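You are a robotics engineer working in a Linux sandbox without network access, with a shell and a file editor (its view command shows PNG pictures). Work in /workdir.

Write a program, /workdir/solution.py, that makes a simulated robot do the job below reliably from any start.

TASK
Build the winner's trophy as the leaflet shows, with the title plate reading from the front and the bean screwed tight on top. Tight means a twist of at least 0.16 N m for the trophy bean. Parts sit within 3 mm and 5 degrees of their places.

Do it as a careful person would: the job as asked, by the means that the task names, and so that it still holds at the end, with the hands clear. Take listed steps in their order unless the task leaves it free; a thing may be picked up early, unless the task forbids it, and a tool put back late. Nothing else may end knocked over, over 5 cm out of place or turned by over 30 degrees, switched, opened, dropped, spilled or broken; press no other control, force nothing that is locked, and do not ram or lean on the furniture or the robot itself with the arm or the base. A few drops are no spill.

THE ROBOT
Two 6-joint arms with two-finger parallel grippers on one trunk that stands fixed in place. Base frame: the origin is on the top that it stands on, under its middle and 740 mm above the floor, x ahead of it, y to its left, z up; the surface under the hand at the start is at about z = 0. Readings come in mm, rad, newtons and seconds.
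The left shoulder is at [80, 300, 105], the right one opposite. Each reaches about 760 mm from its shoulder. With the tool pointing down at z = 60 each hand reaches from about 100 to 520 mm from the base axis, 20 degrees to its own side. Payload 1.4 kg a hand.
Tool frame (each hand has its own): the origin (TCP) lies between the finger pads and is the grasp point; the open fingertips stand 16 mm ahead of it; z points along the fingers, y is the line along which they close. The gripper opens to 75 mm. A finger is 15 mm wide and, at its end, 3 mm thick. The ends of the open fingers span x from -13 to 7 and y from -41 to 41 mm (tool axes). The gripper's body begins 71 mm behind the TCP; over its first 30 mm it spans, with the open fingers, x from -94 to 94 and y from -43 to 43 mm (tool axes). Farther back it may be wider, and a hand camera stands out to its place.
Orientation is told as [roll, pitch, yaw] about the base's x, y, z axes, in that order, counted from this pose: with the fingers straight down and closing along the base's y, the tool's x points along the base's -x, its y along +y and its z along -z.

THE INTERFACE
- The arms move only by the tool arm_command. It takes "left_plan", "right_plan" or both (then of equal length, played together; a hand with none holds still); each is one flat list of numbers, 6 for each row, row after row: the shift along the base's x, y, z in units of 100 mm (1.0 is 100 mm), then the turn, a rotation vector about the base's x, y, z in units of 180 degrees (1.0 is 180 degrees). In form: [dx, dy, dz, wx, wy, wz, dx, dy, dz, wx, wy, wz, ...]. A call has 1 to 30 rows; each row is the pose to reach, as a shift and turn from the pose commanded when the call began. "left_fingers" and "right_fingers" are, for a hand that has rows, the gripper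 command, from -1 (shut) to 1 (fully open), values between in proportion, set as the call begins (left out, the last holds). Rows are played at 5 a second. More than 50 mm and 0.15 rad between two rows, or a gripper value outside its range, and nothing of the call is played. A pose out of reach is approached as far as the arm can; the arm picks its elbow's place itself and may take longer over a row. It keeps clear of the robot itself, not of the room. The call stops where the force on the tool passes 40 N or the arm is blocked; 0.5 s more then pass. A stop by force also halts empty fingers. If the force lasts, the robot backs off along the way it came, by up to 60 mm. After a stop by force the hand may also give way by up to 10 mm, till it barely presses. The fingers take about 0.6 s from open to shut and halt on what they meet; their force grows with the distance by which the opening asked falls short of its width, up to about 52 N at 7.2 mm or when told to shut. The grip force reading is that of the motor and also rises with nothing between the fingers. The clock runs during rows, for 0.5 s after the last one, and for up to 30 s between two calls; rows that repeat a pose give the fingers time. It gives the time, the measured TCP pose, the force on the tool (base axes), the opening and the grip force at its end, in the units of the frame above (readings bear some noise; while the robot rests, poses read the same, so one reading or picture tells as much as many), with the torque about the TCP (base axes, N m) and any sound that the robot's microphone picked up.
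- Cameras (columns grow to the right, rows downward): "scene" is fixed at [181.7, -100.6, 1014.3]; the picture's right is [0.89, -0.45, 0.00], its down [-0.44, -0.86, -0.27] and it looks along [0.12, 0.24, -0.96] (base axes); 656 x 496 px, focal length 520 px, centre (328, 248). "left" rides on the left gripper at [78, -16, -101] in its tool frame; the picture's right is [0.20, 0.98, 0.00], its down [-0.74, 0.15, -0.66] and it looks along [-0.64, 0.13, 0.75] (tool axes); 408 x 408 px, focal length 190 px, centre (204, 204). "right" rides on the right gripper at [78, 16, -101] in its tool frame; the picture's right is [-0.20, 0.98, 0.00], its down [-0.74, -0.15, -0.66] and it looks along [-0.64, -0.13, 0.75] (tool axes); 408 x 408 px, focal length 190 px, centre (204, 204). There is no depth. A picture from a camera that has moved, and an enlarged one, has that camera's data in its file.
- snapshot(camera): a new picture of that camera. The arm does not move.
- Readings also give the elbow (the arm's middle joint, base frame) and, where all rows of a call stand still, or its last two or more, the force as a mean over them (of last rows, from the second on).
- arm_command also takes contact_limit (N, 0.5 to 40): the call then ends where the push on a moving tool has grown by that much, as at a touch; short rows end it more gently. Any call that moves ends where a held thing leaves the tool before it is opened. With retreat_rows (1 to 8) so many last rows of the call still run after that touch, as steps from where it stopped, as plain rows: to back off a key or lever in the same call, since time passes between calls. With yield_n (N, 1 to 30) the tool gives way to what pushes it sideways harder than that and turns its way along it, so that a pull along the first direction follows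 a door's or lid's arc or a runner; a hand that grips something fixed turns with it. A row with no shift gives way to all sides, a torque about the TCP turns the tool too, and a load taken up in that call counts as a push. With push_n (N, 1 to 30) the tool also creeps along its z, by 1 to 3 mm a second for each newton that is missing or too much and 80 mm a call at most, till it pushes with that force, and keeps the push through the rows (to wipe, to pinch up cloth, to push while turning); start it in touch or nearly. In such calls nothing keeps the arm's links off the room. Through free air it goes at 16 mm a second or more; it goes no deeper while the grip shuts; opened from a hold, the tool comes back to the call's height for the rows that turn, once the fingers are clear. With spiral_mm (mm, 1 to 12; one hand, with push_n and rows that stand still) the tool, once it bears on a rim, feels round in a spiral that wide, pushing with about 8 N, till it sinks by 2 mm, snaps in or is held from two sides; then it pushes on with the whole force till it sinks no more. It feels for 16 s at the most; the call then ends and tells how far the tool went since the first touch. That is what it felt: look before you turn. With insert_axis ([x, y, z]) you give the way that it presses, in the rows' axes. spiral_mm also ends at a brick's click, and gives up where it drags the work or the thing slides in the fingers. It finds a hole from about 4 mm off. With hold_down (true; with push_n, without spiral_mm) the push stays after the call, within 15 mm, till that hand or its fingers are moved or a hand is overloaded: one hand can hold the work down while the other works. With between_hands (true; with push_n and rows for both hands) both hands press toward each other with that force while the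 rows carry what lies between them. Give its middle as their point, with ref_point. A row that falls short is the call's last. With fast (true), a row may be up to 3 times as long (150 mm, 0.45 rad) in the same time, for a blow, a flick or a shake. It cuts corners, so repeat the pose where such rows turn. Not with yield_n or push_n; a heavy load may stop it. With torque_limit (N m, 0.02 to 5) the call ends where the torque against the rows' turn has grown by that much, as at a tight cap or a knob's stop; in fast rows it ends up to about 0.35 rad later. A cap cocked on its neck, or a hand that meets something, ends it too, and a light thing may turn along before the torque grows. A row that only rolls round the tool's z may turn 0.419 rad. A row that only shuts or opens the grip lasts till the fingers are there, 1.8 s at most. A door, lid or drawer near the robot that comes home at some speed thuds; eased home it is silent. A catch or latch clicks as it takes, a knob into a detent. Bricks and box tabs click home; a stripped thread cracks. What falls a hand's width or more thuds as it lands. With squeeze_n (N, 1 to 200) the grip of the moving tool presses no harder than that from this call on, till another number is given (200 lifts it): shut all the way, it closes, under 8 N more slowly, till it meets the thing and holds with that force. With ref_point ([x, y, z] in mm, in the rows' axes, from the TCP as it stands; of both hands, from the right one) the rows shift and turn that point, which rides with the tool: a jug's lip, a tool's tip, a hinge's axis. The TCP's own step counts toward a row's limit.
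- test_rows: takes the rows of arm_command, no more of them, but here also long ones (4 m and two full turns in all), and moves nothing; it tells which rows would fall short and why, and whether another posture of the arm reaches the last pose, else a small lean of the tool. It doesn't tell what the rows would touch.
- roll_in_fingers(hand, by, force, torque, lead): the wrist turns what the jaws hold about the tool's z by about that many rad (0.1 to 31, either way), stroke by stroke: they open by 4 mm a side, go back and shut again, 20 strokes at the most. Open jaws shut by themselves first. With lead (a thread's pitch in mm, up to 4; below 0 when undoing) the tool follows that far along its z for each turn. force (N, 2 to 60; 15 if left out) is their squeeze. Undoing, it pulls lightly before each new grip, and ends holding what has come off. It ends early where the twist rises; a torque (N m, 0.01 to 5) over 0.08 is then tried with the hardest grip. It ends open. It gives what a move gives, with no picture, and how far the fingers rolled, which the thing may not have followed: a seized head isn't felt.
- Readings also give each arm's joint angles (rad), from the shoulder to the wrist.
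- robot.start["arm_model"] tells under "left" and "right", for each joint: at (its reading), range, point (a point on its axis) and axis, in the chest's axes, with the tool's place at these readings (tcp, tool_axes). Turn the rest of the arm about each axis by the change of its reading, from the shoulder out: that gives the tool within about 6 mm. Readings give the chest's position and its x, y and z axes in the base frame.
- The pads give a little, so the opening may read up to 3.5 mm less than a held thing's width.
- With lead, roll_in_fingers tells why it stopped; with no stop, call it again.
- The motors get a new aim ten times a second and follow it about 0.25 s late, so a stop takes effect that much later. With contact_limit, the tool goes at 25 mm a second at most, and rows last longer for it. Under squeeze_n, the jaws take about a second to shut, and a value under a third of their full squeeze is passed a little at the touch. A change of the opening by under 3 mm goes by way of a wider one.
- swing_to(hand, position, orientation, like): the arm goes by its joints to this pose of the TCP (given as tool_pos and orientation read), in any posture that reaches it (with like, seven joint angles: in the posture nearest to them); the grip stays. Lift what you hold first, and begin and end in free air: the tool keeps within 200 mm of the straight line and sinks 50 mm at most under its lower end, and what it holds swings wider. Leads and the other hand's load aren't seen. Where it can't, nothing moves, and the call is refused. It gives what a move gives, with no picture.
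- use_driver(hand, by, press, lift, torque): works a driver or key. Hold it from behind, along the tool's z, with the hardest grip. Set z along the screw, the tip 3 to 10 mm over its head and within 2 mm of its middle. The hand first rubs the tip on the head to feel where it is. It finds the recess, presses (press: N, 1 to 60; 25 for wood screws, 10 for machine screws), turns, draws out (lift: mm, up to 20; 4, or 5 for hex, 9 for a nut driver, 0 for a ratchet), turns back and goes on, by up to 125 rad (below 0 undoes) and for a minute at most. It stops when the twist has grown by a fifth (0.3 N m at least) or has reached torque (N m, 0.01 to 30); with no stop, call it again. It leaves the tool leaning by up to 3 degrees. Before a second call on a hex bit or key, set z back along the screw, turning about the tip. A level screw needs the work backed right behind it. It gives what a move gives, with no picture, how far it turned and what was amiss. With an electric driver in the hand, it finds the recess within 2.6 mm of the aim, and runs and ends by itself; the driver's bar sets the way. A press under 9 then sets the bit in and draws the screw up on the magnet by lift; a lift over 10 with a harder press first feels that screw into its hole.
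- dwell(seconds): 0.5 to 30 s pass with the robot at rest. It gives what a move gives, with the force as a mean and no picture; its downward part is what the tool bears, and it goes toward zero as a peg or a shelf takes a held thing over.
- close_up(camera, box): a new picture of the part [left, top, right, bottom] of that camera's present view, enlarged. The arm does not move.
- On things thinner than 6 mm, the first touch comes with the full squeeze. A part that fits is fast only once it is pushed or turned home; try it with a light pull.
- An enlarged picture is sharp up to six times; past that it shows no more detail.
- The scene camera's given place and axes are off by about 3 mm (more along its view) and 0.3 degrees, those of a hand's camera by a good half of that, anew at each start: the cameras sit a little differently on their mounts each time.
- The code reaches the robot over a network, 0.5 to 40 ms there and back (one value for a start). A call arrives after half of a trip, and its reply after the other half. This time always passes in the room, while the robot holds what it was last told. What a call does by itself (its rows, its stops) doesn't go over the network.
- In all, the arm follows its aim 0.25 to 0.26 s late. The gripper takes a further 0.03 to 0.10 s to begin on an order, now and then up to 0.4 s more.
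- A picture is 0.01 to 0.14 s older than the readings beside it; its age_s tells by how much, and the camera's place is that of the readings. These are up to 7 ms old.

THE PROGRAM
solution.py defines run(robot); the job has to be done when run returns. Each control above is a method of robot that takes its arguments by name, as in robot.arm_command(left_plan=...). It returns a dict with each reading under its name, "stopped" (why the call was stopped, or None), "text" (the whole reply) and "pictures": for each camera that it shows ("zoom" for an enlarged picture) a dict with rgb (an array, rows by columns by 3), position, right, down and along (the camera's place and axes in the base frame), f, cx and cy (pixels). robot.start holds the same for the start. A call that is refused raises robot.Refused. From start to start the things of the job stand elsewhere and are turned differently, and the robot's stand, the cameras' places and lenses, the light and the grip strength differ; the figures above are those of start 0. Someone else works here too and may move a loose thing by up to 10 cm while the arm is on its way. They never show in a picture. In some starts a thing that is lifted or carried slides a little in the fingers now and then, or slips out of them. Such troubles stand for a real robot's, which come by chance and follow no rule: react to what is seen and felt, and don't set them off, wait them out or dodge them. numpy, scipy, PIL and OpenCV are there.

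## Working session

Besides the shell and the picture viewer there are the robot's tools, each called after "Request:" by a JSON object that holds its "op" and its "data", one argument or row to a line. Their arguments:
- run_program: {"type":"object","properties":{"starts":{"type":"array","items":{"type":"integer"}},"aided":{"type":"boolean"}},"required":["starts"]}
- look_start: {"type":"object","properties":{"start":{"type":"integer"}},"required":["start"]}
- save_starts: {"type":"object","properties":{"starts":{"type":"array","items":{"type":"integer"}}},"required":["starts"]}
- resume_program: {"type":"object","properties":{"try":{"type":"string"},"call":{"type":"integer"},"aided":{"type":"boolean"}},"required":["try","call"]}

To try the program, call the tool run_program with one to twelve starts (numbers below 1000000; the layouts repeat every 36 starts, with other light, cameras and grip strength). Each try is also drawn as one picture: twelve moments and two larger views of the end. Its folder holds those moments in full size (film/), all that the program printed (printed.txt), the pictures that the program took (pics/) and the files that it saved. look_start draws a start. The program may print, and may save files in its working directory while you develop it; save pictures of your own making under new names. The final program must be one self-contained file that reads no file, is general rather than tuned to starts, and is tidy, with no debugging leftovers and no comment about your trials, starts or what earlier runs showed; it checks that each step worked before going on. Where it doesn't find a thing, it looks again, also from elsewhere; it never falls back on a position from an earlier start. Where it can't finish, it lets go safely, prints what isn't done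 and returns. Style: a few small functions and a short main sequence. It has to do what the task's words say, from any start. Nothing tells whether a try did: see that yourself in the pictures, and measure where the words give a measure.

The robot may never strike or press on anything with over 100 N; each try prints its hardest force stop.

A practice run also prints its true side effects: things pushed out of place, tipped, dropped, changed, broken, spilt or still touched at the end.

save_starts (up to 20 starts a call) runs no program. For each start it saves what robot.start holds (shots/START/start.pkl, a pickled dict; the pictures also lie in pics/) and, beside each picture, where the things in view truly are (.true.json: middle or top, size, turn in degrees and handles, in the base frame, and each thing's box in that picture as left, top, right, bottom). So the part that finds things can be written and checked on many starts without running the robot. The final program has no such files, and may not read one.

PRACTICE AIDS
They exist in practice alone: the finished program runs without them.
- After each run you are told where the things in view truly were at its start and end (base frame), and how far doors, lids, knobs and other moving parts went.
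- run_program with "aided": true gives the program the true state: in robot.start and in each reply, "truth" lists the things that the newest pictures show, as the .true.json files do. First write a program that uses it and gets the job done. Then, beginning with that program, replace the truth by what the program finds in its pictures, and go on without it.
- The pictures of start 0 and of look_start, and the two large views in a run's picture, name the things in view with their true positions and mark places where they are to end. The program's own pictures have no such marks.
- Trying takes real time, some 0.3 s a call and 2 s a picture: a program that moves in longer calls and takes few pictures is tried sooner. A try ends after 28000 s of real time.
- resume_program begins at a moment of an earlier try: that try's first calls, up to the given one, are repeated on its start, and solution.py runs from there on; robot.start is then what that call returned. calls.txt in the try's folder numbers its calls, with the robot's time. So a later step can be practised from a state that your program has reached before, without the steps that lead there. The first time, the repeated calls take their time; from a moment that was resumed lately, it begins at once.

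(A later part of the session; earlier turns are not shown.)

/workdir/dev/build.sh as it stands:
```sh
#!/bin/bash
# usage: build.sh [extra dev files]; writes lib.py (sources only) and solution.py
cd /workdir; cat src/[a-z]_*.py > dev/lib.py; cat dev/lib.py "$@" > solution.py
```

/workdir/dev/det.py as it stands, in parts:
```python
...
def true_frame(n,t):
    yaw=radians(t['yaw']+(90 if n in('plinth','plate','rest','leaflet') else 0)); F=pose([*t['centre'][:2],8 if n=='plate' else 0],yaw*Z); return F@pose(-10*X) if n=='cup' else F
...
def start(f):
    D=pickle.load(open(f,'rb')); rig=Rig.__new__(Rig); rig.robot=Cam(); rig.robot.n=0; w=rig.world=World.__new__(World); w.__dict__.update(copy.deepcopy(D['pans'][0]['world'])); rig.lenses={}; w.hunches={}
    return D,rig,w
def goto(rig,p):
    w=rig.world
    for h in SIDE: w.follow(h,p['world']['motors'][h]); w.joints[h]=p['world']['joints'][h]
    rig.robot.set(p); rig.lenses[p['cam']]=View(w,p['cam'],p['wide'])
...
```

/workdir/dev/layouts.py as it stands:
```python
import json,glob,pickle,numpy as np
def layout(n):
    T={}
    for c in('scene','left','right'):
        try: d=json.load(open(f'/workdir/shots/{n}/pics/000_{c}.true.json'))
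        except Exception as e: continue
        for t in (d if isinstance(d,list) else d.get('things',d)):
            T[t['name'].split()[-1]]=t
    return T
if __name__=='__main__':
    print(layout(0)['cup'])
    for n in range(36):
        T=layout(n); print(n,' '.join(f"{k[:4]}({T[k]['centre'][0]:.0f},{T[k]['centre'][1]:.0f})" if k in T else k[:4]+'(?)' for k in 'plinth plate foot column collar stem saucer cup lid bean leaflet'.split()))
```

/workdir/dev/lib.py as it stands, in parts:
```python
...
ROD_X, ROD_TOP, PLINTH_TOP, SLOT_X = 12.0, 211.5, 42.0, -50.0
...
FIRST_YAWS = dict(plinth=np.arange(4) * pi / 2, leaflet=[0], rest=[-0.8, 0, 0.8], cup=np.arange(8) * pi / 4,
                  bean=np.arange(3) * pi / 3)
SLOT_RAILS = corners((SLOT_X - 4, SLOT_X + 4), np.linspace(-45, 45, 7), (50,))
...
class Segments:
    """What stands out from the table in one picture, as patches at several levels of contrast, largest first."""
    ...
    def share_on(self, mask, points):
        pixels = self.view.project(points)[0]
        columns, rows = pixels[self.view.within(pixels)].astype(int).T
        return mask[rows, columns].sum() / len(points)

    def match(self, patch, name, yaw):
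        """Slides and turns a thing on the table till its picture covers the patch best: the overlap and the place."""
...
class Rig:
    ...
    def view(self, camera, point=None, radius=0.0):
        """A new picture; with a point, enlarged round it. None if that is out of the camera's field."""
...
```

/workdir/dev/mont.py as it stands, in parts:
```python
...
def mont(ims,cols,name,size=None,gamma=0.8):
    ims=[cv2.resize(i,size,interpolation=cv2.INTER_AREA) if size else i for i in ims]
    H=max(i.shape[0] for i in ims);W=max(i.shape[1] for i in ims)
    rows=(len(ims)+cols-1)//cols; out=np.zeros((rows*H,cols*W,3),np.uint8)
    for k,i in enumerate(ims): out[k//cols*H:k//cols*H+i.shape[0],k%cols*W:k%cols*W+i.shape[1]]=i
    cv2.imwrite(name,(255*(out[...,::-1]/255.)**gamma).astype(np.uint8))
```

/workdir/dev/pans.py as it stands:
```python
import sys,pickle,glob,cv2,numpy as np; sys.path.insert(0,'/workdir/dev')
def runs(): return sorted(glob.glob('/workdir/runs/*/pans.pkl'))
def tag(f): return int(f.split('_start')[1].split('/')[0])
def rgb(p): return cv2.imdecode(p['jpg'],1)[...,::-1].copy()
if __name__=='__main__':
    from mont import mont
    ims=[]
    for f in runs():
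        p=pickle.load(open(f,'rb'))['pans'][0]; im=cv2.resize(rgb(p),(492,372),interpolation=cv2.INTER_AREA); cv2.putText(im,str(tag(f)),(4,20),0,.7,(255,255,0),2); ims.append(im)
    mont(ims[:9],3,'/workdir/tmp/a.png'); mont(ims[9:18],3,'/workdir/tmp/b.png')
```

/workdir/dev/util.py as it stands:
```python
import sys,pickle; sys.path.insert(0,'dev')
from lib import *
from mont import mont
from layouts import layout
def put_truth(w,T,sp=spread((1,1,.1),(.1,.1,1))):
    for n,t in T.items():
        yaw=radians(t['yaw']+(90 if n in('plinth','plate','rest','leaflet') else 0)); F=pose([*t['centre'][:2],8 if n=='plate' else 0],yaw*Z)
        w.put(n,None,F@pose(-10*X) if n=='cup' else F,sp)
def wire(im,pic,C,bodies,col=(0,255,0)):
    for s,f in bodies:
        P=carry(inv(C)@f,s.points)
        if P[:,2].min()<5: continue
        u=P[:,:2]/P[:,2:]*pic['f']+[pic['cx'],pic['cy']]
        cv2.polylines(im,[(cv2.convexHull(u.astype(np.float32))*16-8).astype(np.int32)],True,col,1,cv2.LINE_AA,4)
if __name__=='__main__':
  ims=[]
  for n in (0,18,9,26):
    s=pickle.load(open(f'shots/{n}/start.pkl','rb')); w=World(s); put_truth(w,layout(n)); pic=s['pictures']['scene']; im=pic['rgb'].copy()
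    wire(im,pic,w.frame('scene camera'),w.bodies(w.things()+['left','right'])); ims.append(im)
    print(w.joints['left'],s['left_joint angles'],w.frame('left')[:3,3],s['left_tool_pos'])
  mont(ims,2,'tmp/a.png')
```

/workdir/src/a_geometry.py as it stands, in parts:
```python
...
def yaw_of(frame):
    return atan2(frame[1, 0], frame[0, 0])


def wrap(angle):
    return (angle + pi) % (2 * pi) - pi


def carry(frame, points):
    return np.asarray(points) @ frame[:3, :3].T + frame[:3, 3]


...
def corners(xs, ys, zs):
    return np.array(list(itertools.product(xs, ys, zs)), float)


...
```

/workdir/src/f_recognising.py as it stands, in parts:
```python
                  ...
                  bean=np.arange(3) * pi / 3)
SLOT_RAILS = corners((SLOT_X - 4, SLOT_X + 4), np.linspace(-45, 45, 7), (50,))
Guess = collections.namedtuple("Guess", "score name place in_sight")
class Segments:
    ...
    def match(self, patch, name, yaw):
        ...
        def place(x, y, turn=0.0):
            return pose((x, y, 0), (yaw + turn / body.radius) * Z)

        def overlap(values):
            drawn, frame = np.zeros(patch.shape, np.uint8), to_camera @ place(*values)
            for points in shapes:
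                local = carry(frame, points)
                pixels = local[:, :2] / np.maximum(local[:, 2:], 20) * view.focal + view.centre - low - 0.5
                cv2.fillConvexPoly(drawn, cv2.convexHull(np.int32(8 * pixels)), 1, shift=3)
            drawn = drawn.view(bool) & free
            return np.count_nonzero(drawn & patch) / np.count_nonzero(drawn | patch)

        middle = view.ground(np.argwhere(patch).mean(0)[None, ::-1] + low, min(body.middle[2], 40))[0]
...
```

```bash
cd /workdir; export OMP_NUM_THREADS=1; dev/build.sh; (V=1 python dev/det.py 36 > tmp/d36.txt; cp tmp/a.png tmp/a36.png) & sleep 3; V=1 python dev/det.py 42 > tmp/d42.txt; wait; grep -v "tried *$" tmp/d36.txt | grep -i -E "plinth|^  [0-9]"; grep -v "tried *$" tmp/d42.txt | grep -i -E "plinth|^  [0-9]"; cat dev/dry.py dev/dryall.sh; python dev/layouts.py | head -50
```

```text
     tried rest 0.86 0.28 70 s0.6| plinth 0.72 0.42 100 s0.7|
  0 left high-55 lid(12) stem(8) bean(16/1°) foot(9) saucer(11)
  1 right high-55 collar(9) lid(6) foot(5) leaflet(31/4°)
  2 left high-10 column(8) rest(8/1°) stem(6) leaflet(13/-2°)
  3 right high-10 bean(4/-13°) collar(8) lid(6)
  4 left high35 column(8)
  5 right high35 
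     tried plinth 0.56 0.14 -0 s0.6|
     tried plinth 0.89 0.17 1 s0.6|
  6 left high80 
  7 right high80 
     tried leaflet 0.67 0.24 -19 s0.5| plinth 0.73 0.00 99 s0.6|
  8 left low-80 stem(6) bean(6/-2°) foot(4) saucer(3) cup(5/1°)
     tried plinth 0.72 0.30 99 s0.9|
  9 left low-25 column(8) foot(4) stem(6) cup(5/1°)
  10 right low-80 foot(3) collar(4) lid(4) saucer(3)
  11 right low-25 foot(3) bean(3/-2°) saucer(3)
36 50s 80 pics; last new at 8 PLINTH MISSING leaflet(9/-3°) rest(5/0°) foot(3) column(5) collar(5) stem(4) saucer(3) cup(4/1°) lid(4) bean(3/-2°)
  0 left high-55 saucer(12) bean(15/4°) lid(18) collar(14)
     tried plinth 0.62 0.20 -22 s0.6|
  1 right high-55 stem(95) bean(39/-14°) leaflet(56/2°)
  2 left high-10 bean(12/3°) rest(10/-0°) saucer(10) stem(10) leaflet(15/-2°)
     tried plinth 0.61 0.20 -2 s0.9| rest 0.76 0.00 -56 s1.0|
  3 right high-10 saucer(7) bean(7/-7°)
  4 left high35 cup(10/1°) stem(8) rest(8/-0°)
  5 right high35 
  6 left high80 column(5)
  7 right high80 
     tried plinth 0.75 0.94 -9 s0.6| rest 0.73 0.60 85 s0.8|
  8 left low-80 saucer(8) foot(4) lid(15) collar(8)
     tried plinth 0.58 0.00 87 s0.7|
     tried plinth 0.70 0.21 -147 s0.6|
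  9 right low-80 bean(5/0°) collar(6)
     tried plinth 0.87 0.50 -4 s0.8| leaflet 0.81 0.04 -9 s0.5|
     tried plinth 0.91 0.46 -2 s0.6| rest 0.84 0.00 -63 s0.8|
  10 right low-25 stem(7) lid(8) collar(7)
42 38s 67 pics; last new at 8 PLINTH hunch(411) leaflet(12/-2°) rest(7/0°) foot(5) column(5) collar(7) stem(7) saucer(5) cup(8/1°) lid(8) bean(9/0°)
"""kinematic dry run of solution.py's steps: python dev/dry.py N [N ...]"""
import sys,pickle,time,os,glob,traceback; sys.path.insert(0,'/workdir/dev')
import numpy as np
from layouts import layout
np.set_printoptions(precision=2,suppress=True,linewidth=170)
G={}; exec(compile(open('/workdir/dev/lib.py').read(),'/workdir/dev/lib.py','exec'),G); globals().update({k:v for k,v in G.items() if not k.startswith('__')})
VERB=os.environ.get('V'); EV=[]
G.update(note=lambda *a: print(*a) if VERB else None,force=lambda *a:0,TRUTH=type('D',(dict,),{'__missing__':lambda s,k:0})(),DEBUG=False)
def fit(view,name,needed=.6):
    return .9 if len(outline(view,name)[0])>=12 else None
G['fit']=fit
class Dry:
    class Refused(Exception): pass
    def __init__(s,n):
        s.start=pickle.load(open(f'/workdir/shots/{n}/start.pkl','rb')); s.r={k:v for k,v in s.start.items() if k!='pictures'}; s.t=0; s.pics=0; s.turn=0; s.calls=0; s.worst=(99,)
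    def arm_command(s,**k):
        h='left' if 'left_plan' in k else 'right'; rig=s.rig; w=rig.world; rows=np.reshape(k[h+'_plan'],(-1,6)); assert len(rows)<=30; s.t+=len(rows)*.2+.5; s.calls+=1
        q=rig.drives[h].aim+rig.drives[h].lead*BACKLASH; d=SIDE[h]; s.r[h+'_joint angles']=[-d*q[0],q[1],0,q[2],q[3],d*q[4]+pi/2,-d*q[5]]
        if h+'_fingers' in k:
            o=(k[h+'_fingers']+1)*37.5
            if o==0:
                n=min((n for n in GRIPS if n in w.tree),key=lambda n:norm(carry(w.frame(n),(0,0,GRIPS[n][1]+8))-w.frame(h)[:3,3])); o=GRIPS[n][0]-1
            s.r[h+'_opening']=o
        s.r['stopped']=None
        if 'torque_limit' in k:
            if w.tree['bean'][0]==h:
                p,F=w.tree['bean']; gap=height_of(w,'bean')-SEAT['bean']
                if gap<.1: s.r['stopped']='torque'
                else: w.tree['bean']=(p,F@pose(-min(gap,.02*len(rows))*Z))
        return dict(s.r,**{h+'_moment':[0,0,0]})
    def snapshot(s,camera): s.pics+=1; return dict(pictures={camera:s.start['pictures'][camera]})
    def close_up(s,camera,box):
        p=s.start['pictures'][camera]; k=p['rgb'].shape[1]/(box[2]-box[0]); s.pics+=1
        return dict(pictures={'zoom':dict(p,f=p['f']*k,cx=(p['cx']-box[0])*k,cy=(p['cy']-box[1])*k)})
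def put_truth(w,T,sp=spread((1,1,.1),(.1,.1,1))):
    for n,t in T.items():
        yaw=radians(t['yaw']+(90 if n in('plinth','plate','rest','leaflet') else 0)); F=pose([*t['centre'][:2],8 if n=='plate' else 0],yaw*Z)
        w.put(n,None,F@pose(-10*X) if n=='cup' else F,sp)
    if 'rest' in T: w.put('plate','rest',pose(8*Z),spread((.3,.7,.2),(.1,1,.2)))
_m=Rig.measure
def measure(s,cam,name,*a,**k):
    r=_m(s,cam,name,*a,**k)
    if r is None and not (name=='plinth' and CUR[0] in('lid','bean')): EV.append('blind:%s/%s/%s'%(CUR[0],cam[0],name))
    return r
Rig.measure=measure; CUR=['']
_p=Rig.play
def play(s,hand,way,*a,**k):
    w=s.world
    if not k.get('touching') and not a and sys._getframe(1).f_code.co_name=='travel':
        sp=Space(w,hand,floor=0); m=min(sp.room(j) for x,y in zip([w.joints[hand],*way],way) for j in in_steps(hand,x,y))
        if m<6: EV.append('tight:%s/%.0f'%(CUR[0],m))
    return _p(s,hand,way,*a,**k)
Rig.play=play
def setup(n):
    r=Dry(n); rig=r.rig=Rig(r); w=rig.world; put_truth(w,layout(n))
    for h in SIDE: rise(rig,h)
    return r,rig
if __name__=='__main__':
  for n in map(int,sys.argv[1:]):
    t0=time.time(); EV.clear(); r,rig=setup(n); w=rig.world
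    for name in ['plate']+ORDER+['bean']:
        CUR[0]=name
        try:
            if name not in w.tree: raise Trouble('unknown')
            G.get('do_part',put_in_place)(rig,name)
        except Exception as e:
            tb=traceback.extract_tb(e.__traceback__); EV.append('FAIL:%s:%s@%s'%(name,e,'>'.join(f.name for f in tb[1:5])))
            if VERB: traceback.print_exc()
            w.put(name,'plinth',inv(w.frame('plinth'))@over(w,name,SEAT[name],FINAL_YAW.get(name,0)),spread(1,1))
            for h in SIDE: rig.play(h,[rest_posture(h)])
    print(n,'sim %.0fs calls %d pics %d cpu %.0fs'%(r.t,r.calls,r.pics,time.time()-t0),' '.join(dict.fromkeys(EV)),flush=True)
#!/bin/bash
cd /workdir; export OMP_NUM_THREADS=1; cat src/[a-z]_*.py > dev/lib.py
python dev/dry.py $(seq 0 2 35) > tmp/d0.txt 2>&1 & python dev/dry.py $(seq 1 2 35) > tmp/d1.txt 2>&1; wait; cat tmp/d0.txt tmp/d1.txt | sort -n
{'name': 'trophy cup', 'centre': [236.0, 219.0, 19.0], 'size': [78.0, 58.0, 38.0], 'yaw': 79.0, 'tilt': 0, 'foot_top_z': [0.0, 38.0]}
0 plin(290,50) plat(432,252) foot(237,-98) colu(338,414) coll(423,-18) stem(345,147) sauc(133,-138) cup(236,219) lid(344,-103) bean(289,-239) leaf(648,135)
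1 plin(290,-150) plat(346,14) foot(?) colu(482,4) coll(305,-622) stem(405,162) sauc(178,20) cup(131,160) lid(417,-221) bean(294,-537) leaf(653,-179)
2 plin(290,50) plat(425,269) foot(156,-133) colu(218,164) coll(457,157) stem(330,168) sauc(107,98) cup(307,484) lid(279,-274) bean(302,-202) leaf(621,-38)
3 plin(290,-150) plat(308,39) foot(378,-636) colu(391,-12) coll(408,-465) stem(440,225) sauc(128,-173) cup(125,58) lid(268,-334) bean(479,-324) leaf(643,-96)
4 plin(290,50) plat(368,276) foot(474,-68) colu(300,223) coll(379,-88) stem(421,87) sauc(354,-346) cup(502,201) lid(260,-143) bean(409,-247) leaf(663,-30)
5 plin(290,-50) plat(322,89) foot(370,-290) colu(149,-64) coll(182,-221) stem(381,219) sauc(204,-496) cup(219,245) lid(354,-174) bean(450,-201) leaf(611,-3)
6 plin(291,250) plat(389,438) foot(32,136) colu(59,589) coll(223,95) stem(441,318) sauc(428,95) cup(438,599) lid(242,-264) bean(348,-52) leaf(668,174)
7 plin(290,0) plat(377,216) foot(176,-218) colu(127,-123) coll(438,-124) stem(227,171) sauc(142,-15) cup(430,41) lid(157,-496) bean(333,-289) leaf(635,0)
8 plin(290,-50) plat(342,164) foot(432,-289) colu(358,337) coll(407,-9) stem(135,89) sauc(444,-124) cup(465,271) lid(214,-210) bean(?) leaf(643,-57)
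9 plin(240,100) plat(261,313) foot(60,-145) colu(369,70) coll(348,-223) stem(403,273) sauc(22,117) cup(387,368) lid(309,-377) bean(429,-203) leaf(594,94)
10 plin(240,0) plat(286,236) foot(387,-80) colu(255,359) coll(183,108) stem(263,107) sauc(153,-145) cup(394,77) lid(111,-435) bean(284,-274) leaf(617,89)
11 plin(240,-200) plat(221,-8) foot(285,-512) colu(333,29) coll(451,-288) stem(135,199) sauc(363,-234) cup(325,-53) lid(247,-380) bean(321,-333) leaf(617,-278)
12 plin(290,100) plat(286,269) foot(310,-195) colu(91,70) coll(356,-330) stem(464,499) sauc(449,107) cup(225,441) lid(509,-149) bean(222,-349) leaf(640,124)
13 plin(290,50) plat(366,266) foot(66,-104) colu(207,427) coll(458,203) stem(113,151) sauc(212,-294) cup(499,383) lid(437,-61) bean(301,-334) leaf(677,120)
14 plin(290,50) plat(400,223) foot(356,-234) colu(393,-84) coll(415,121) stem(305,192) sauc(157,-87) cup(207,181) lid(138,-384) bean(256,-132) leaf(647,107)
15 plin(290,-50) plat(449,146) foot(294,-214) colu(425,-50) coll(467,-160) stem(135,60) sauc(238,-473) cup(302,204) lid(219,-329) bean(380,-224) leaf(662,11)
16 plin(290,50) plat(346,247) foot(455,-78) colu(493,128) coll(202,-60) stem(502,428) sauc(49,-143) cup(153,47) lid(345,-228) bean(372,-373) leaf(650,100)
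17 plin(240,0) plat(322,212) foot(422,-221) colu(202,393) coll(196,-120) stem(471,186) sauc(293,-239) cup(439,39) lid(144,-232) bean(446,-397) leaf(612,91)
18 plin(290,-50) plat(361,156) foot(223,-456) colu(262,224) coll(433,27) stem(321,375) sauc(123,-149) cup(496,251) lid(319,-180) bean(163,-527) leaf(633,-160)
19 plin(240,0) plat(350,213) foot(201,-209) colu(406,124) coll(414,-159) stem(239,127) sauc(403,19) cup(206,232) lid(357,-360) bean(316,-212) leaf(603,46)
20 plin(290,-150) plat(280,-18) foot(281,-419) colu(356,9) coll(427,-568) stem(120,108) sauc(475,-41) cup(359,148) lid(448,-285) bean(268,-254) leaf(660,-162)
21 plin(290,-50) plat(295,147) foot(280,-497) colu(415,-92) coll(322,-411) stem(312,299) sauc(478,18) cup(126,113) lid(135,-146) bean(408,-314) leaf(656,-79)
22 plin(290,150) plat(405,350) foot(174,-331) colu(405,229) coll(510,177) stem(?) sauc(458,-106) cup(271,297) lid(59,-170) bean(399,-289) leaf(662,96)
23 plin(290,50) plat(336,277) foot(372,-321) colu(340,171) coll(279,-317) stem(491,425) sauc(438,-72) cup(120,99) lid(132,-34) bean(295,-131) leaf(643,153)
24 plin(290,0) plat(322,157) foot(439,-240) colu(243,222) coll(448,88) stem(171,192) sauc(127,-39) cup(137,74) lid(224,-148) bean(274,-223) leaf(637,-62)
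25 plin(290,50) plat(297,294) foot(254,-200) colu(203,202) coll(346,-107) stem(357,146) sauc(141,-117) cup(205,419) lid(170,-413) bean(329,-307) leaf(539,176)
26 plin(290,-150) plat(254,-20) foot(462,-246) colu(84,-147) coll(373,-285) stem(112,10) sauc(142,-431) cup(412,133) lid(314,-420) bean(233,-281) leaf(636,-153)
27 plin(290,-50) plat(295,100) foot(257,-327) colu(420,-168) coll(336,-182) stem(452,372) sauc(95,-106) cup(116,16) lid(417,-433) bean(528,-430) leaf(586,-124)
28 plin(290,-50) plat(305,136) foot(254,-420) colu(465,46) coll(423,-218) stem(386,353) sauc(153,-174) cup(222,249) lid(498,-315) bean(458,-434) leaf(657,-47)
29 plin(290,150) plat(419,374) foot(147,-156) colu(166,-19) coll(294,-145) stem(358,263) sauc(309,-40) cup(254,498) lid(459,-15) bean(257,-295) leaf(621,114)
30 plin(291,250) plat(312,440) foot(140,-62) colu(235,553) coll(409,228) stem(251,393) sauc(101,159) cup(380,621) lid(335,-4) bean(271,-226) leaf(?)
31 plin(290,50) plat(300,309) foot(113,-136) colu(216,476) coll(434,-360) stem(421,132) sauc(168,-283) cup(435,214) lid(351,-141) bean(365,-258) leaf(637,9)
32 plin(290,-50) plat(342,143) foot(248,-372) colu(208,193) coll(445,0) stem(115,33) sauc(371,-244) cup(436,289) lid(59,-104) bean(354,-443) leaf(627,-9)
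33 plin(290,0) plat(458,99) foot(201,-346) colu(70,-77) coll(262,124) stem(79,60) sauc(260,-158) cup(332,214) lid(474,-240) bean(434,-69) leaf(658,-104)
34 plin(290,0) plat(306,201) foot(379,-387) colu(98,144) coll(176,64) stem(257,111) sauc(264,-189) cup(512,231) lid(220,-361) bean(367,-235) leaf(625,-132)
35 plin(240,-100) plat(322,55) foot(144,-425) colu(323,180) coll(369,-162) stem(248,215) sauc(263,-247) cup(360,293) lid(373,-246) bean(292,-349) leaf(546,35)
```

View /workdir/tmp/a36.png

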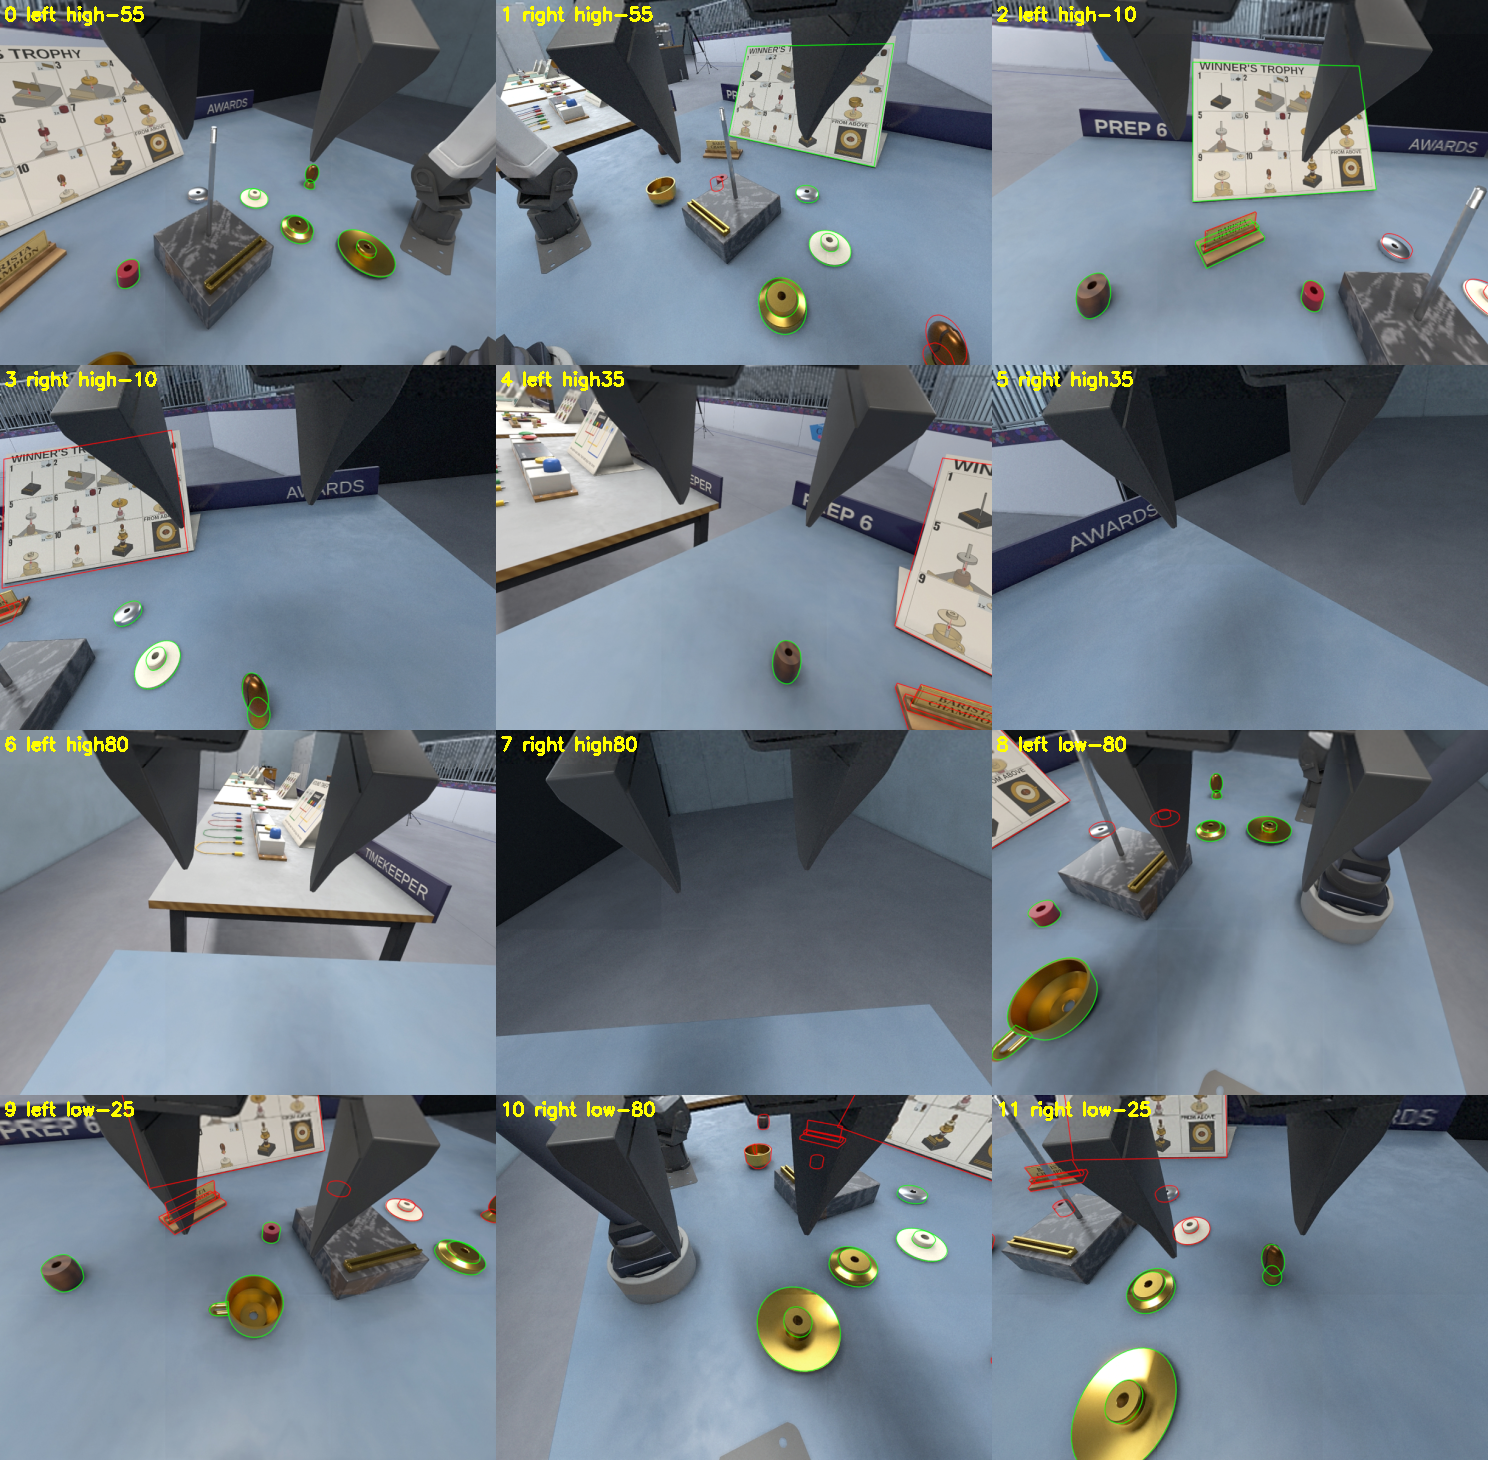

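View /workdir/start0/pics/000_scene.png

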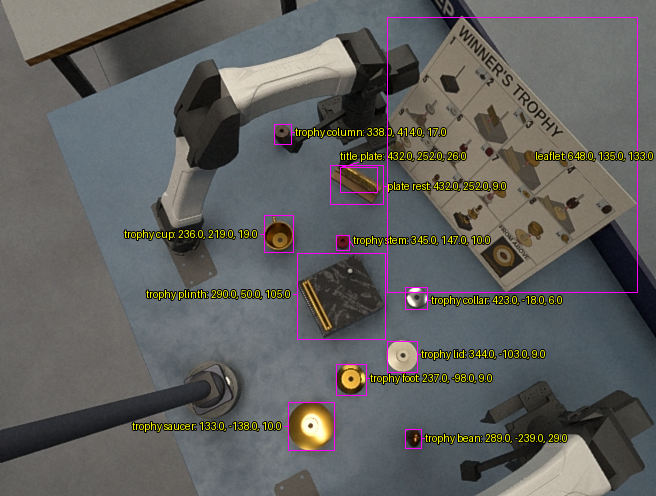

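```bash
cd /workdir; export OMP_NUM_THREADS=1; cat > dev/det3.py <<'E'
import sys; sys.path.insert(0,'/workdir/dev')
from det import *
ims=[]
for f in runs():
    if '/030_' not in f: continue
    D,rig,w=start(f); T=D['truth']; P=D['pans']
    for i in (0,4):
        p=P[i]; goto(rig,p); F=true_frame('plinth',T['plinth']); pt=F[:3,3]+20*Z
        v=rig.view(p['cam'],pt,170)
        if v is None: print(tag(f),i,'out'); continue
        S=Segments(v); out=[]
        im=v.rgb.copy()
        for patch in S.patches:
            if not S.share_on(patch,pt[None]) or patch.sum()<1500: continue
            t=np.median(S.tints[patch],axis=0); res=[S.match(patch,'plinth',y) for y in FIRST_YAWS['plinth']]
            out.append('%s '%t+' '.join('%.2f@%.0f/%.1f'%(o,wrap(yaw_of(pl)-yaw_of(F))*57.3,S.share_on(S.tints[...,0]>.45,carry(pl,SLOT_RAILS))) for o,pl in res if pl is not None))
            cv2.drawContours(im,cv2.findContours(np.uint8(patch),0,2)[0],-1,(255,0,0) if len(out)==1 else (0,255,0),1)
        print(tag(f),i,' | '.join(out)); ims.append(cv2.resize(im[::-1,::-1],(248,248)))
mont(ims,6,'/workdir/tmp/a.png')
E
python dev/det3.py
```

```text
36 0 [ 0.29  0.03 -0.73] 0.81@-1/0.0 0.82@91/0.0 0.81@178/0.1 0.82@-88/0.0 | [ 0.29  0.03 -0.73] 0.78@2/0.0 0.78@93/0.0 0.77@-178/0.1 0.78@-87/0.0
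36 4 [ 0.27  0.03 -0.07] 0.79@-1/0.0 0.77@87/0.0 0.78@177/0.0 0.77@-92/0.0 | [ 0.27  0.03 -0.07] 0.77@-2/0.0 0.76@87/0.0 0.76@178/0.0 0.75@-92/0.0
39 0 [ 0.31  0.04 -0.66] 0.79@-1/0.6 0.77@86/0.0 0.77@-179/0.0 0.78@-94/0.0 | [ 0.31  0.04 -0.63] 0.66@1/0.3 0.65@84/0.0 0.67@-169/0.0 0.66@-99/0.0
39 4 [ 0.26  0.03 -0.78] 0.89@-1/0.9 0.84@90/0.0 0.88@179/0.0 0.85@-91/0.0 | [ 0.26  0.03 -0.79] 0.87@-0/0.9 0.84@89/0.0 0.86@-180/0.0 0.83@-90/0.0
42 0 out
42 4 [ 0.3   0.03 -0.59] 0.64@-19/0.2 0.65@84/0.1 0.67@145/0.0 0.65@-98/0.4 | [ 0.3   0.03 -0.61] 0.60@-17/0.3 0.64@78/0.0 0.66@146/0.0 0.64@-104/0.2
47 0 [ 0.31  0.04 -0.69] 0.77@-2/0.3 0.72@67/0.1 0.73@169/0.5 0.71@-91/0.1 | [ 0.32  0.04 -0.67] 0.64@-5/0.0 0.58@87/0.5 0.61@173/0.4 0.58@-92/0.1
47 4 out
50 0 [ 0.3   0.04 -0.78] 0.81@-5/0.0 0.82@87/0.0 0.81@175/0.0 0.82@-93/0.0 | [ 0.3   0.04 -0.79] 0.78@-2/0.0 0.78@90/0.0 0.77@178/0.0 0.78@-90/0.0
50 4 [ 0.27  0.   -0.23] 0.72@1/0.0 0.71@88/0.0 0.74@-180/0.1 0.71@-91/0.5 | [ 0.27 -0.   -0.23] 0.71@2/0.0 0.72@88/0.0 0.73@-179/0.1 0.72@-89/0.4
54 0 [ 0.3   0.03 -0.62] 0.79@-3/0.7 0.82@88/0.2 0.78@179/0.0 0.82@-91/0.0 | [ 0.31  0.02 -0.57] 0.77@-1/0.0 0.81@90/0.4 0.77@179/0.0 0.80@-91/0.0
54 4 [ 0.26  0.01 -0.38] 0.72@-3/0.0 0.71@86/0.0 0.71@177/0.0 0.71@-95/0.0 | [ 0.26  0.   -0.36] 0.69@-2/0.0 0.69@87/0.0 0.69@178/0.0 0.68@-93/0.0
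58 0 [ 0.31  0.03 -0.89] 0.89@-2/0.8 0.82@85/0.1 0.88@178/0.0 0.84@-94/0.0 | [ 0.31  0.03 -0.9 ] 0.87@-1/0.8 0.82@85/0.1 0.86@179/0.0 0.83@-93/0.0
58 4 [ 0.3   0.02 -0.47] 0.63@-1/0.7 0.65@91/0.1 0.64@-177/0.5 0.66@-89/0.5 | [ 0.3   0.02 -0.47] 0.62@-0/0.7 0.65@93/0.1 0.64@-180/0.3 0.64@-89/0.6
61 0 [ 0.31  0.03 -0.79] 0.82@-2/0.1 0.82@89/0.0 0.81@177/0.0 0.82@-91/0.0 | [ 0.32  0.03 -0.8 ] 0.80@4/0.1 0.80@94/0.0 0.79@-177/0.0 0.80@-86/0.0
61 4 [ 0.3   0.03 -0.58] 0.76@1/0.1 0.74@89/0.0 0.75@179/0.0 0.73@-90/0.0 | [ 0.3   0.03 -0.59] 0.74@2/0.0 0.73@91/0.0 0.74@-179/0.0 0.72@-88/0.0
62 0 [ 0.37  0.03 -0.57] 0.56@-1/1.0 0.58@179/0.0 0.57@179/0.0 0.46@-74/0.1 | [ 0.42  0.03 -0.56] 0.52@-3/0.8 0.53@179/0.1 0.53@179/0.0 0.44@-31/0.3
62 4 [ 0.28  0.05 -0.79] 0.75@-5/0.7 0.76@91/0.1 0.75@174/0.0 0.75@-89/0.1 | [ 0.28  0.05 -0.8 ] 0.73@-6/0.8 0.75@89/0.1 0.73@174/0.0 0.74@-89/0.1
65 0 [ 0.29  0.03 -0.94] 0.89@1/0.9 0.85@91/0.0 0.88@-179/0.0 0.85@-88/0.0 | [ 0.29  0.03 -0.95] 0.85@1/0.9 0.82@91/0.0 0.85@-180/0.0 0.83@-89/0.0
65 4 [ 0.3   0.03 -0.7 ] 0.78@-7/0.4 0.74@93/0.0 0.78@175/0.0 0.73@-86/0.1 | [ 0.3   0.03 -0.7 ] 0.77@-8/0.3 0.74@91/0.0 0.77@172/0.0 0.73@-90/0.1
66 0 out
66 4 [ 0.28  0.05 -0.7 ] 0.73@-14/0.6 0.79@84/0.1 0.77@164/0.0 0.79@-94/0.1 | [ 0.29  0.05 -0.69] 0.69@-16/0.6 0.73@84/0.1 0.71@163/0.0 0.73@-95/0.1
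69 0 [ 0.31  0.04 -0.69] 0.75@5/0.4 0.76@95/0.0 0.74@-176/0.0 0.76@-85/0.0 | [ 0.31  0.04 -0.69] 0.70@12/0.2 0.70@97/0.1 0.70@-169/0.0 0.70@-82/0.0
69 4 
```

View /workdir/tmp/a.png

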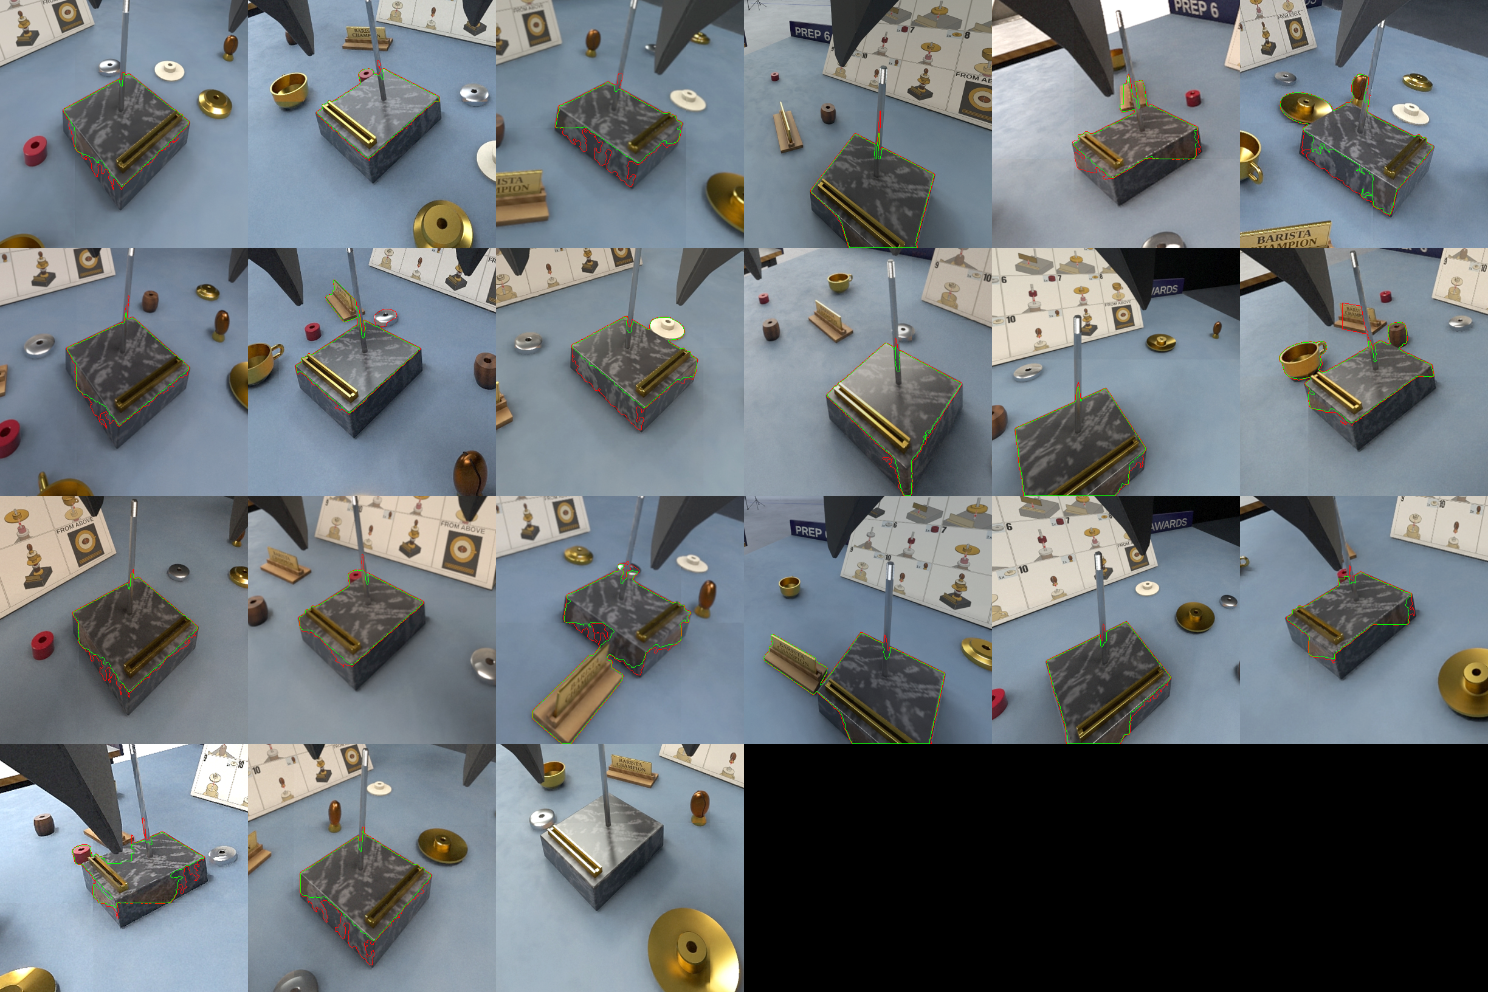

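```bash
cd /workdir; export OMP_NUM_THREADS=1; python - <<'E'
import sys; sys.path.insert(0,'dev'); from sub import sub
sub('src/f_recognising.py',
'''        def overlap(values):
            drawn, frame = np.zeros(patch.shape, np.uint8), to_camera @ place(*values)
            for points in shapes:
                local = carry(frame, points)
                pixels = local[:, :2] / np.maximum(local[:, 2:], 20) * view.focal + view.centre - low - 0.5
                cv2.fillConvexPoly(drawn, cv2.convexHull(np.int32(8 * pixels)), 1, shift=3)
            drawn = drawn.view(bool) & free
            return np.count_nonzero(drawn & patch) / np.count_nonzero(drawn | patch)
''','''        def drawn(shapes, values):
            mask, frame = np.zeros(patch.shape, np.uint8), to_camera @ place(*values)
            for points in shapes:
                local = carry(frame, points)
                pixels = local[:, :2] / np.maximum(local[:, 2:], 20) * view.focal + view.centre - low - 0.5
                cv2.fillConvexPoly(mask, cv2.convexHull(np.int32(8 * pixels)), 1, shift=3)
            return mask.view(bool) & free

        def overlap(values):
            whole = drawn(shapes, values)
            sure = drawn([MARBLE_TOP], values) if name == "plinth" else whole
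            return np.count_nonzero(whole & patch) / np.count_nonzero(sure | patch)
''',
'''SLOT_RAILS =''','''MARBLE_TOP = corners((-65, 65), (-58, 58), (PLINTH_TOP,))  # the plinth's sides mirror the table
SLOT_RAILS =''')
E
dev/build.sh; python dev/det3.py | cut -c1-100
```

```text
36 0 [ 0.29  0.03 -0.73] 0.97@3/1.0 0.94@92/0.0 0.97@-177/0.0 0.94@-88/0.0 | [ 0.29  0.03 -0.73] 0.9
36 4 [ 0.27  0.03 -0.07] 0.96@-2/1.0 0.93@90/0.0 0.97@179/0.0 0.93@-91/0.3 | [ 0.27  0.03 -0.07] 0.9
39 0 [ 0.31  0.04 -0.66] 0.98@1/1.0 0.94@87/0.1 0.97@179/0.0 0.93@-92/0.1 | [ 0.31  0.04 -0.63] 0.94
39 4 [ 0.26  0.03 -0.78] 0.99@-1/0.9 0.90@90/0.0 0.98@180/0.0 0.91@-91/0.0 | [ 0.26  0.03 -0.79] 0.9
42 0 out
42 4 [ 0.3   0.03 -0.59] 0.82@-0/0.4 0.80@102/0.0 0.79@-171/0.1 0.84@-92/0.2 | [ 0.3   0.03 -0.61] 0
47 0 [ 0.31  0.04 -0.69] 0.85@-10/0.5 0.83@68/0.2 0.84@166/0.6 0.81@-110/0.3 | [ 0.32  0.04 -0.67] 0
47 4 out
50 0 [ 0.3   0.04 -0.78] 0.98@-2/1.0 0.94@85/0.1 0.98@179/0.0 0.93@-95/0.0 | [ 0.3   0.04 -0.79] 0.9
50 4 [ 0.27  0.   -0.23] 0.85@-1/1.0 0.83@91/0.0 0.87@180/0.0 0.81@-87/0.1 | [ 0.27 -0.   -0.23] 0.8
54 0 [ 0.3   0.03 -0.62] 0.89@-0/1.0 0.88@84/0.3 0.89@180/0.0 0.88@-96/0.0 | [ 0.31  0.02 -0.57] 0.8
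54 4 [ 0.26  0.01 -0.38] 0.86@-2/0.6 0.86@87/0.1 0.86@178/0.0 0.86@-93/0.0 | [ 0.26  0.   -0.36] 0.8
58 0 [ 0.31  0.03 -0.89] 0.96@-1/0.8 0.89@85/0.1 0.97@179/0.0 0.89@-98/0.0 | [ 0.31  0.03 -0.9 ] 0.9
58 4 [ 0.3   0.02 -0.47] 0.69@-1/1.0 0.68@90/0.1 0.69@172/0.2 0.70@-87/0.5 | [ 0.3   0.02 -0.47] 0.7
61 0 [ 0.31  0.03 -0.79] 0.98@1/1.0 0.95@89/0.1 0.98@-179/0.1 0.94@-90/0.0 | [ 0.32  0.03 -0.8 ] 0.9
61 4 [ 0.3   0.03 -0.58] 0.95@1/1.0 0.92@92/0.1 0.95@-179/0.0 0.93@-88/0.3 | [ 0.3   0.03 -0.59] 0.9
62 0 [ 0.37  0.03 -0.57] 0.61@-1/1.0 0.60@82/0.2 0.61@180/0.0 0.60@-99/0.0 | [ 0.42  0.03 -0.56] 0.6
62 4 [ 0.28  0.05 -0.79] 0.81@-4/0.6 0.80@92/0.1 0.81@177/0.0 0.80@-88/0.1 | [ 0.28  0.05 -0.8 ] 0.8
65 0 [ 0.29  0.03 -0.94] 0.99@1/1.0 0.91@91/0.0 0.99@-179/0.0 0.91@-90/0.0 | [ 0.29  0.03 -0.95] 0.9
65 4 [ 0.3   0.03 -0.7 ] 0.98@7/0.8 0.91@99/0.0 0.98@-174/0.0 0.91@-80/0.3 | [ 0.3   0.03 -0.7 ] 0.9
66 0 out
66 4 [ 0.28  0.05 -0.7 ] 0.91@-12/0.7 0.91@87/0.1 0.90@168/0.0 0.92@-93/0.3 | [ 0.29  0.05 -0.69] 0.
69 0 [ 0.31  0.04 -0.69] 0.91@5/1.0 0.92@94/0.1 0.91@-175/0.0 0.92@-86/0.1 | [ 0.31  0.04 -0.69] 0.8
69 4 
```

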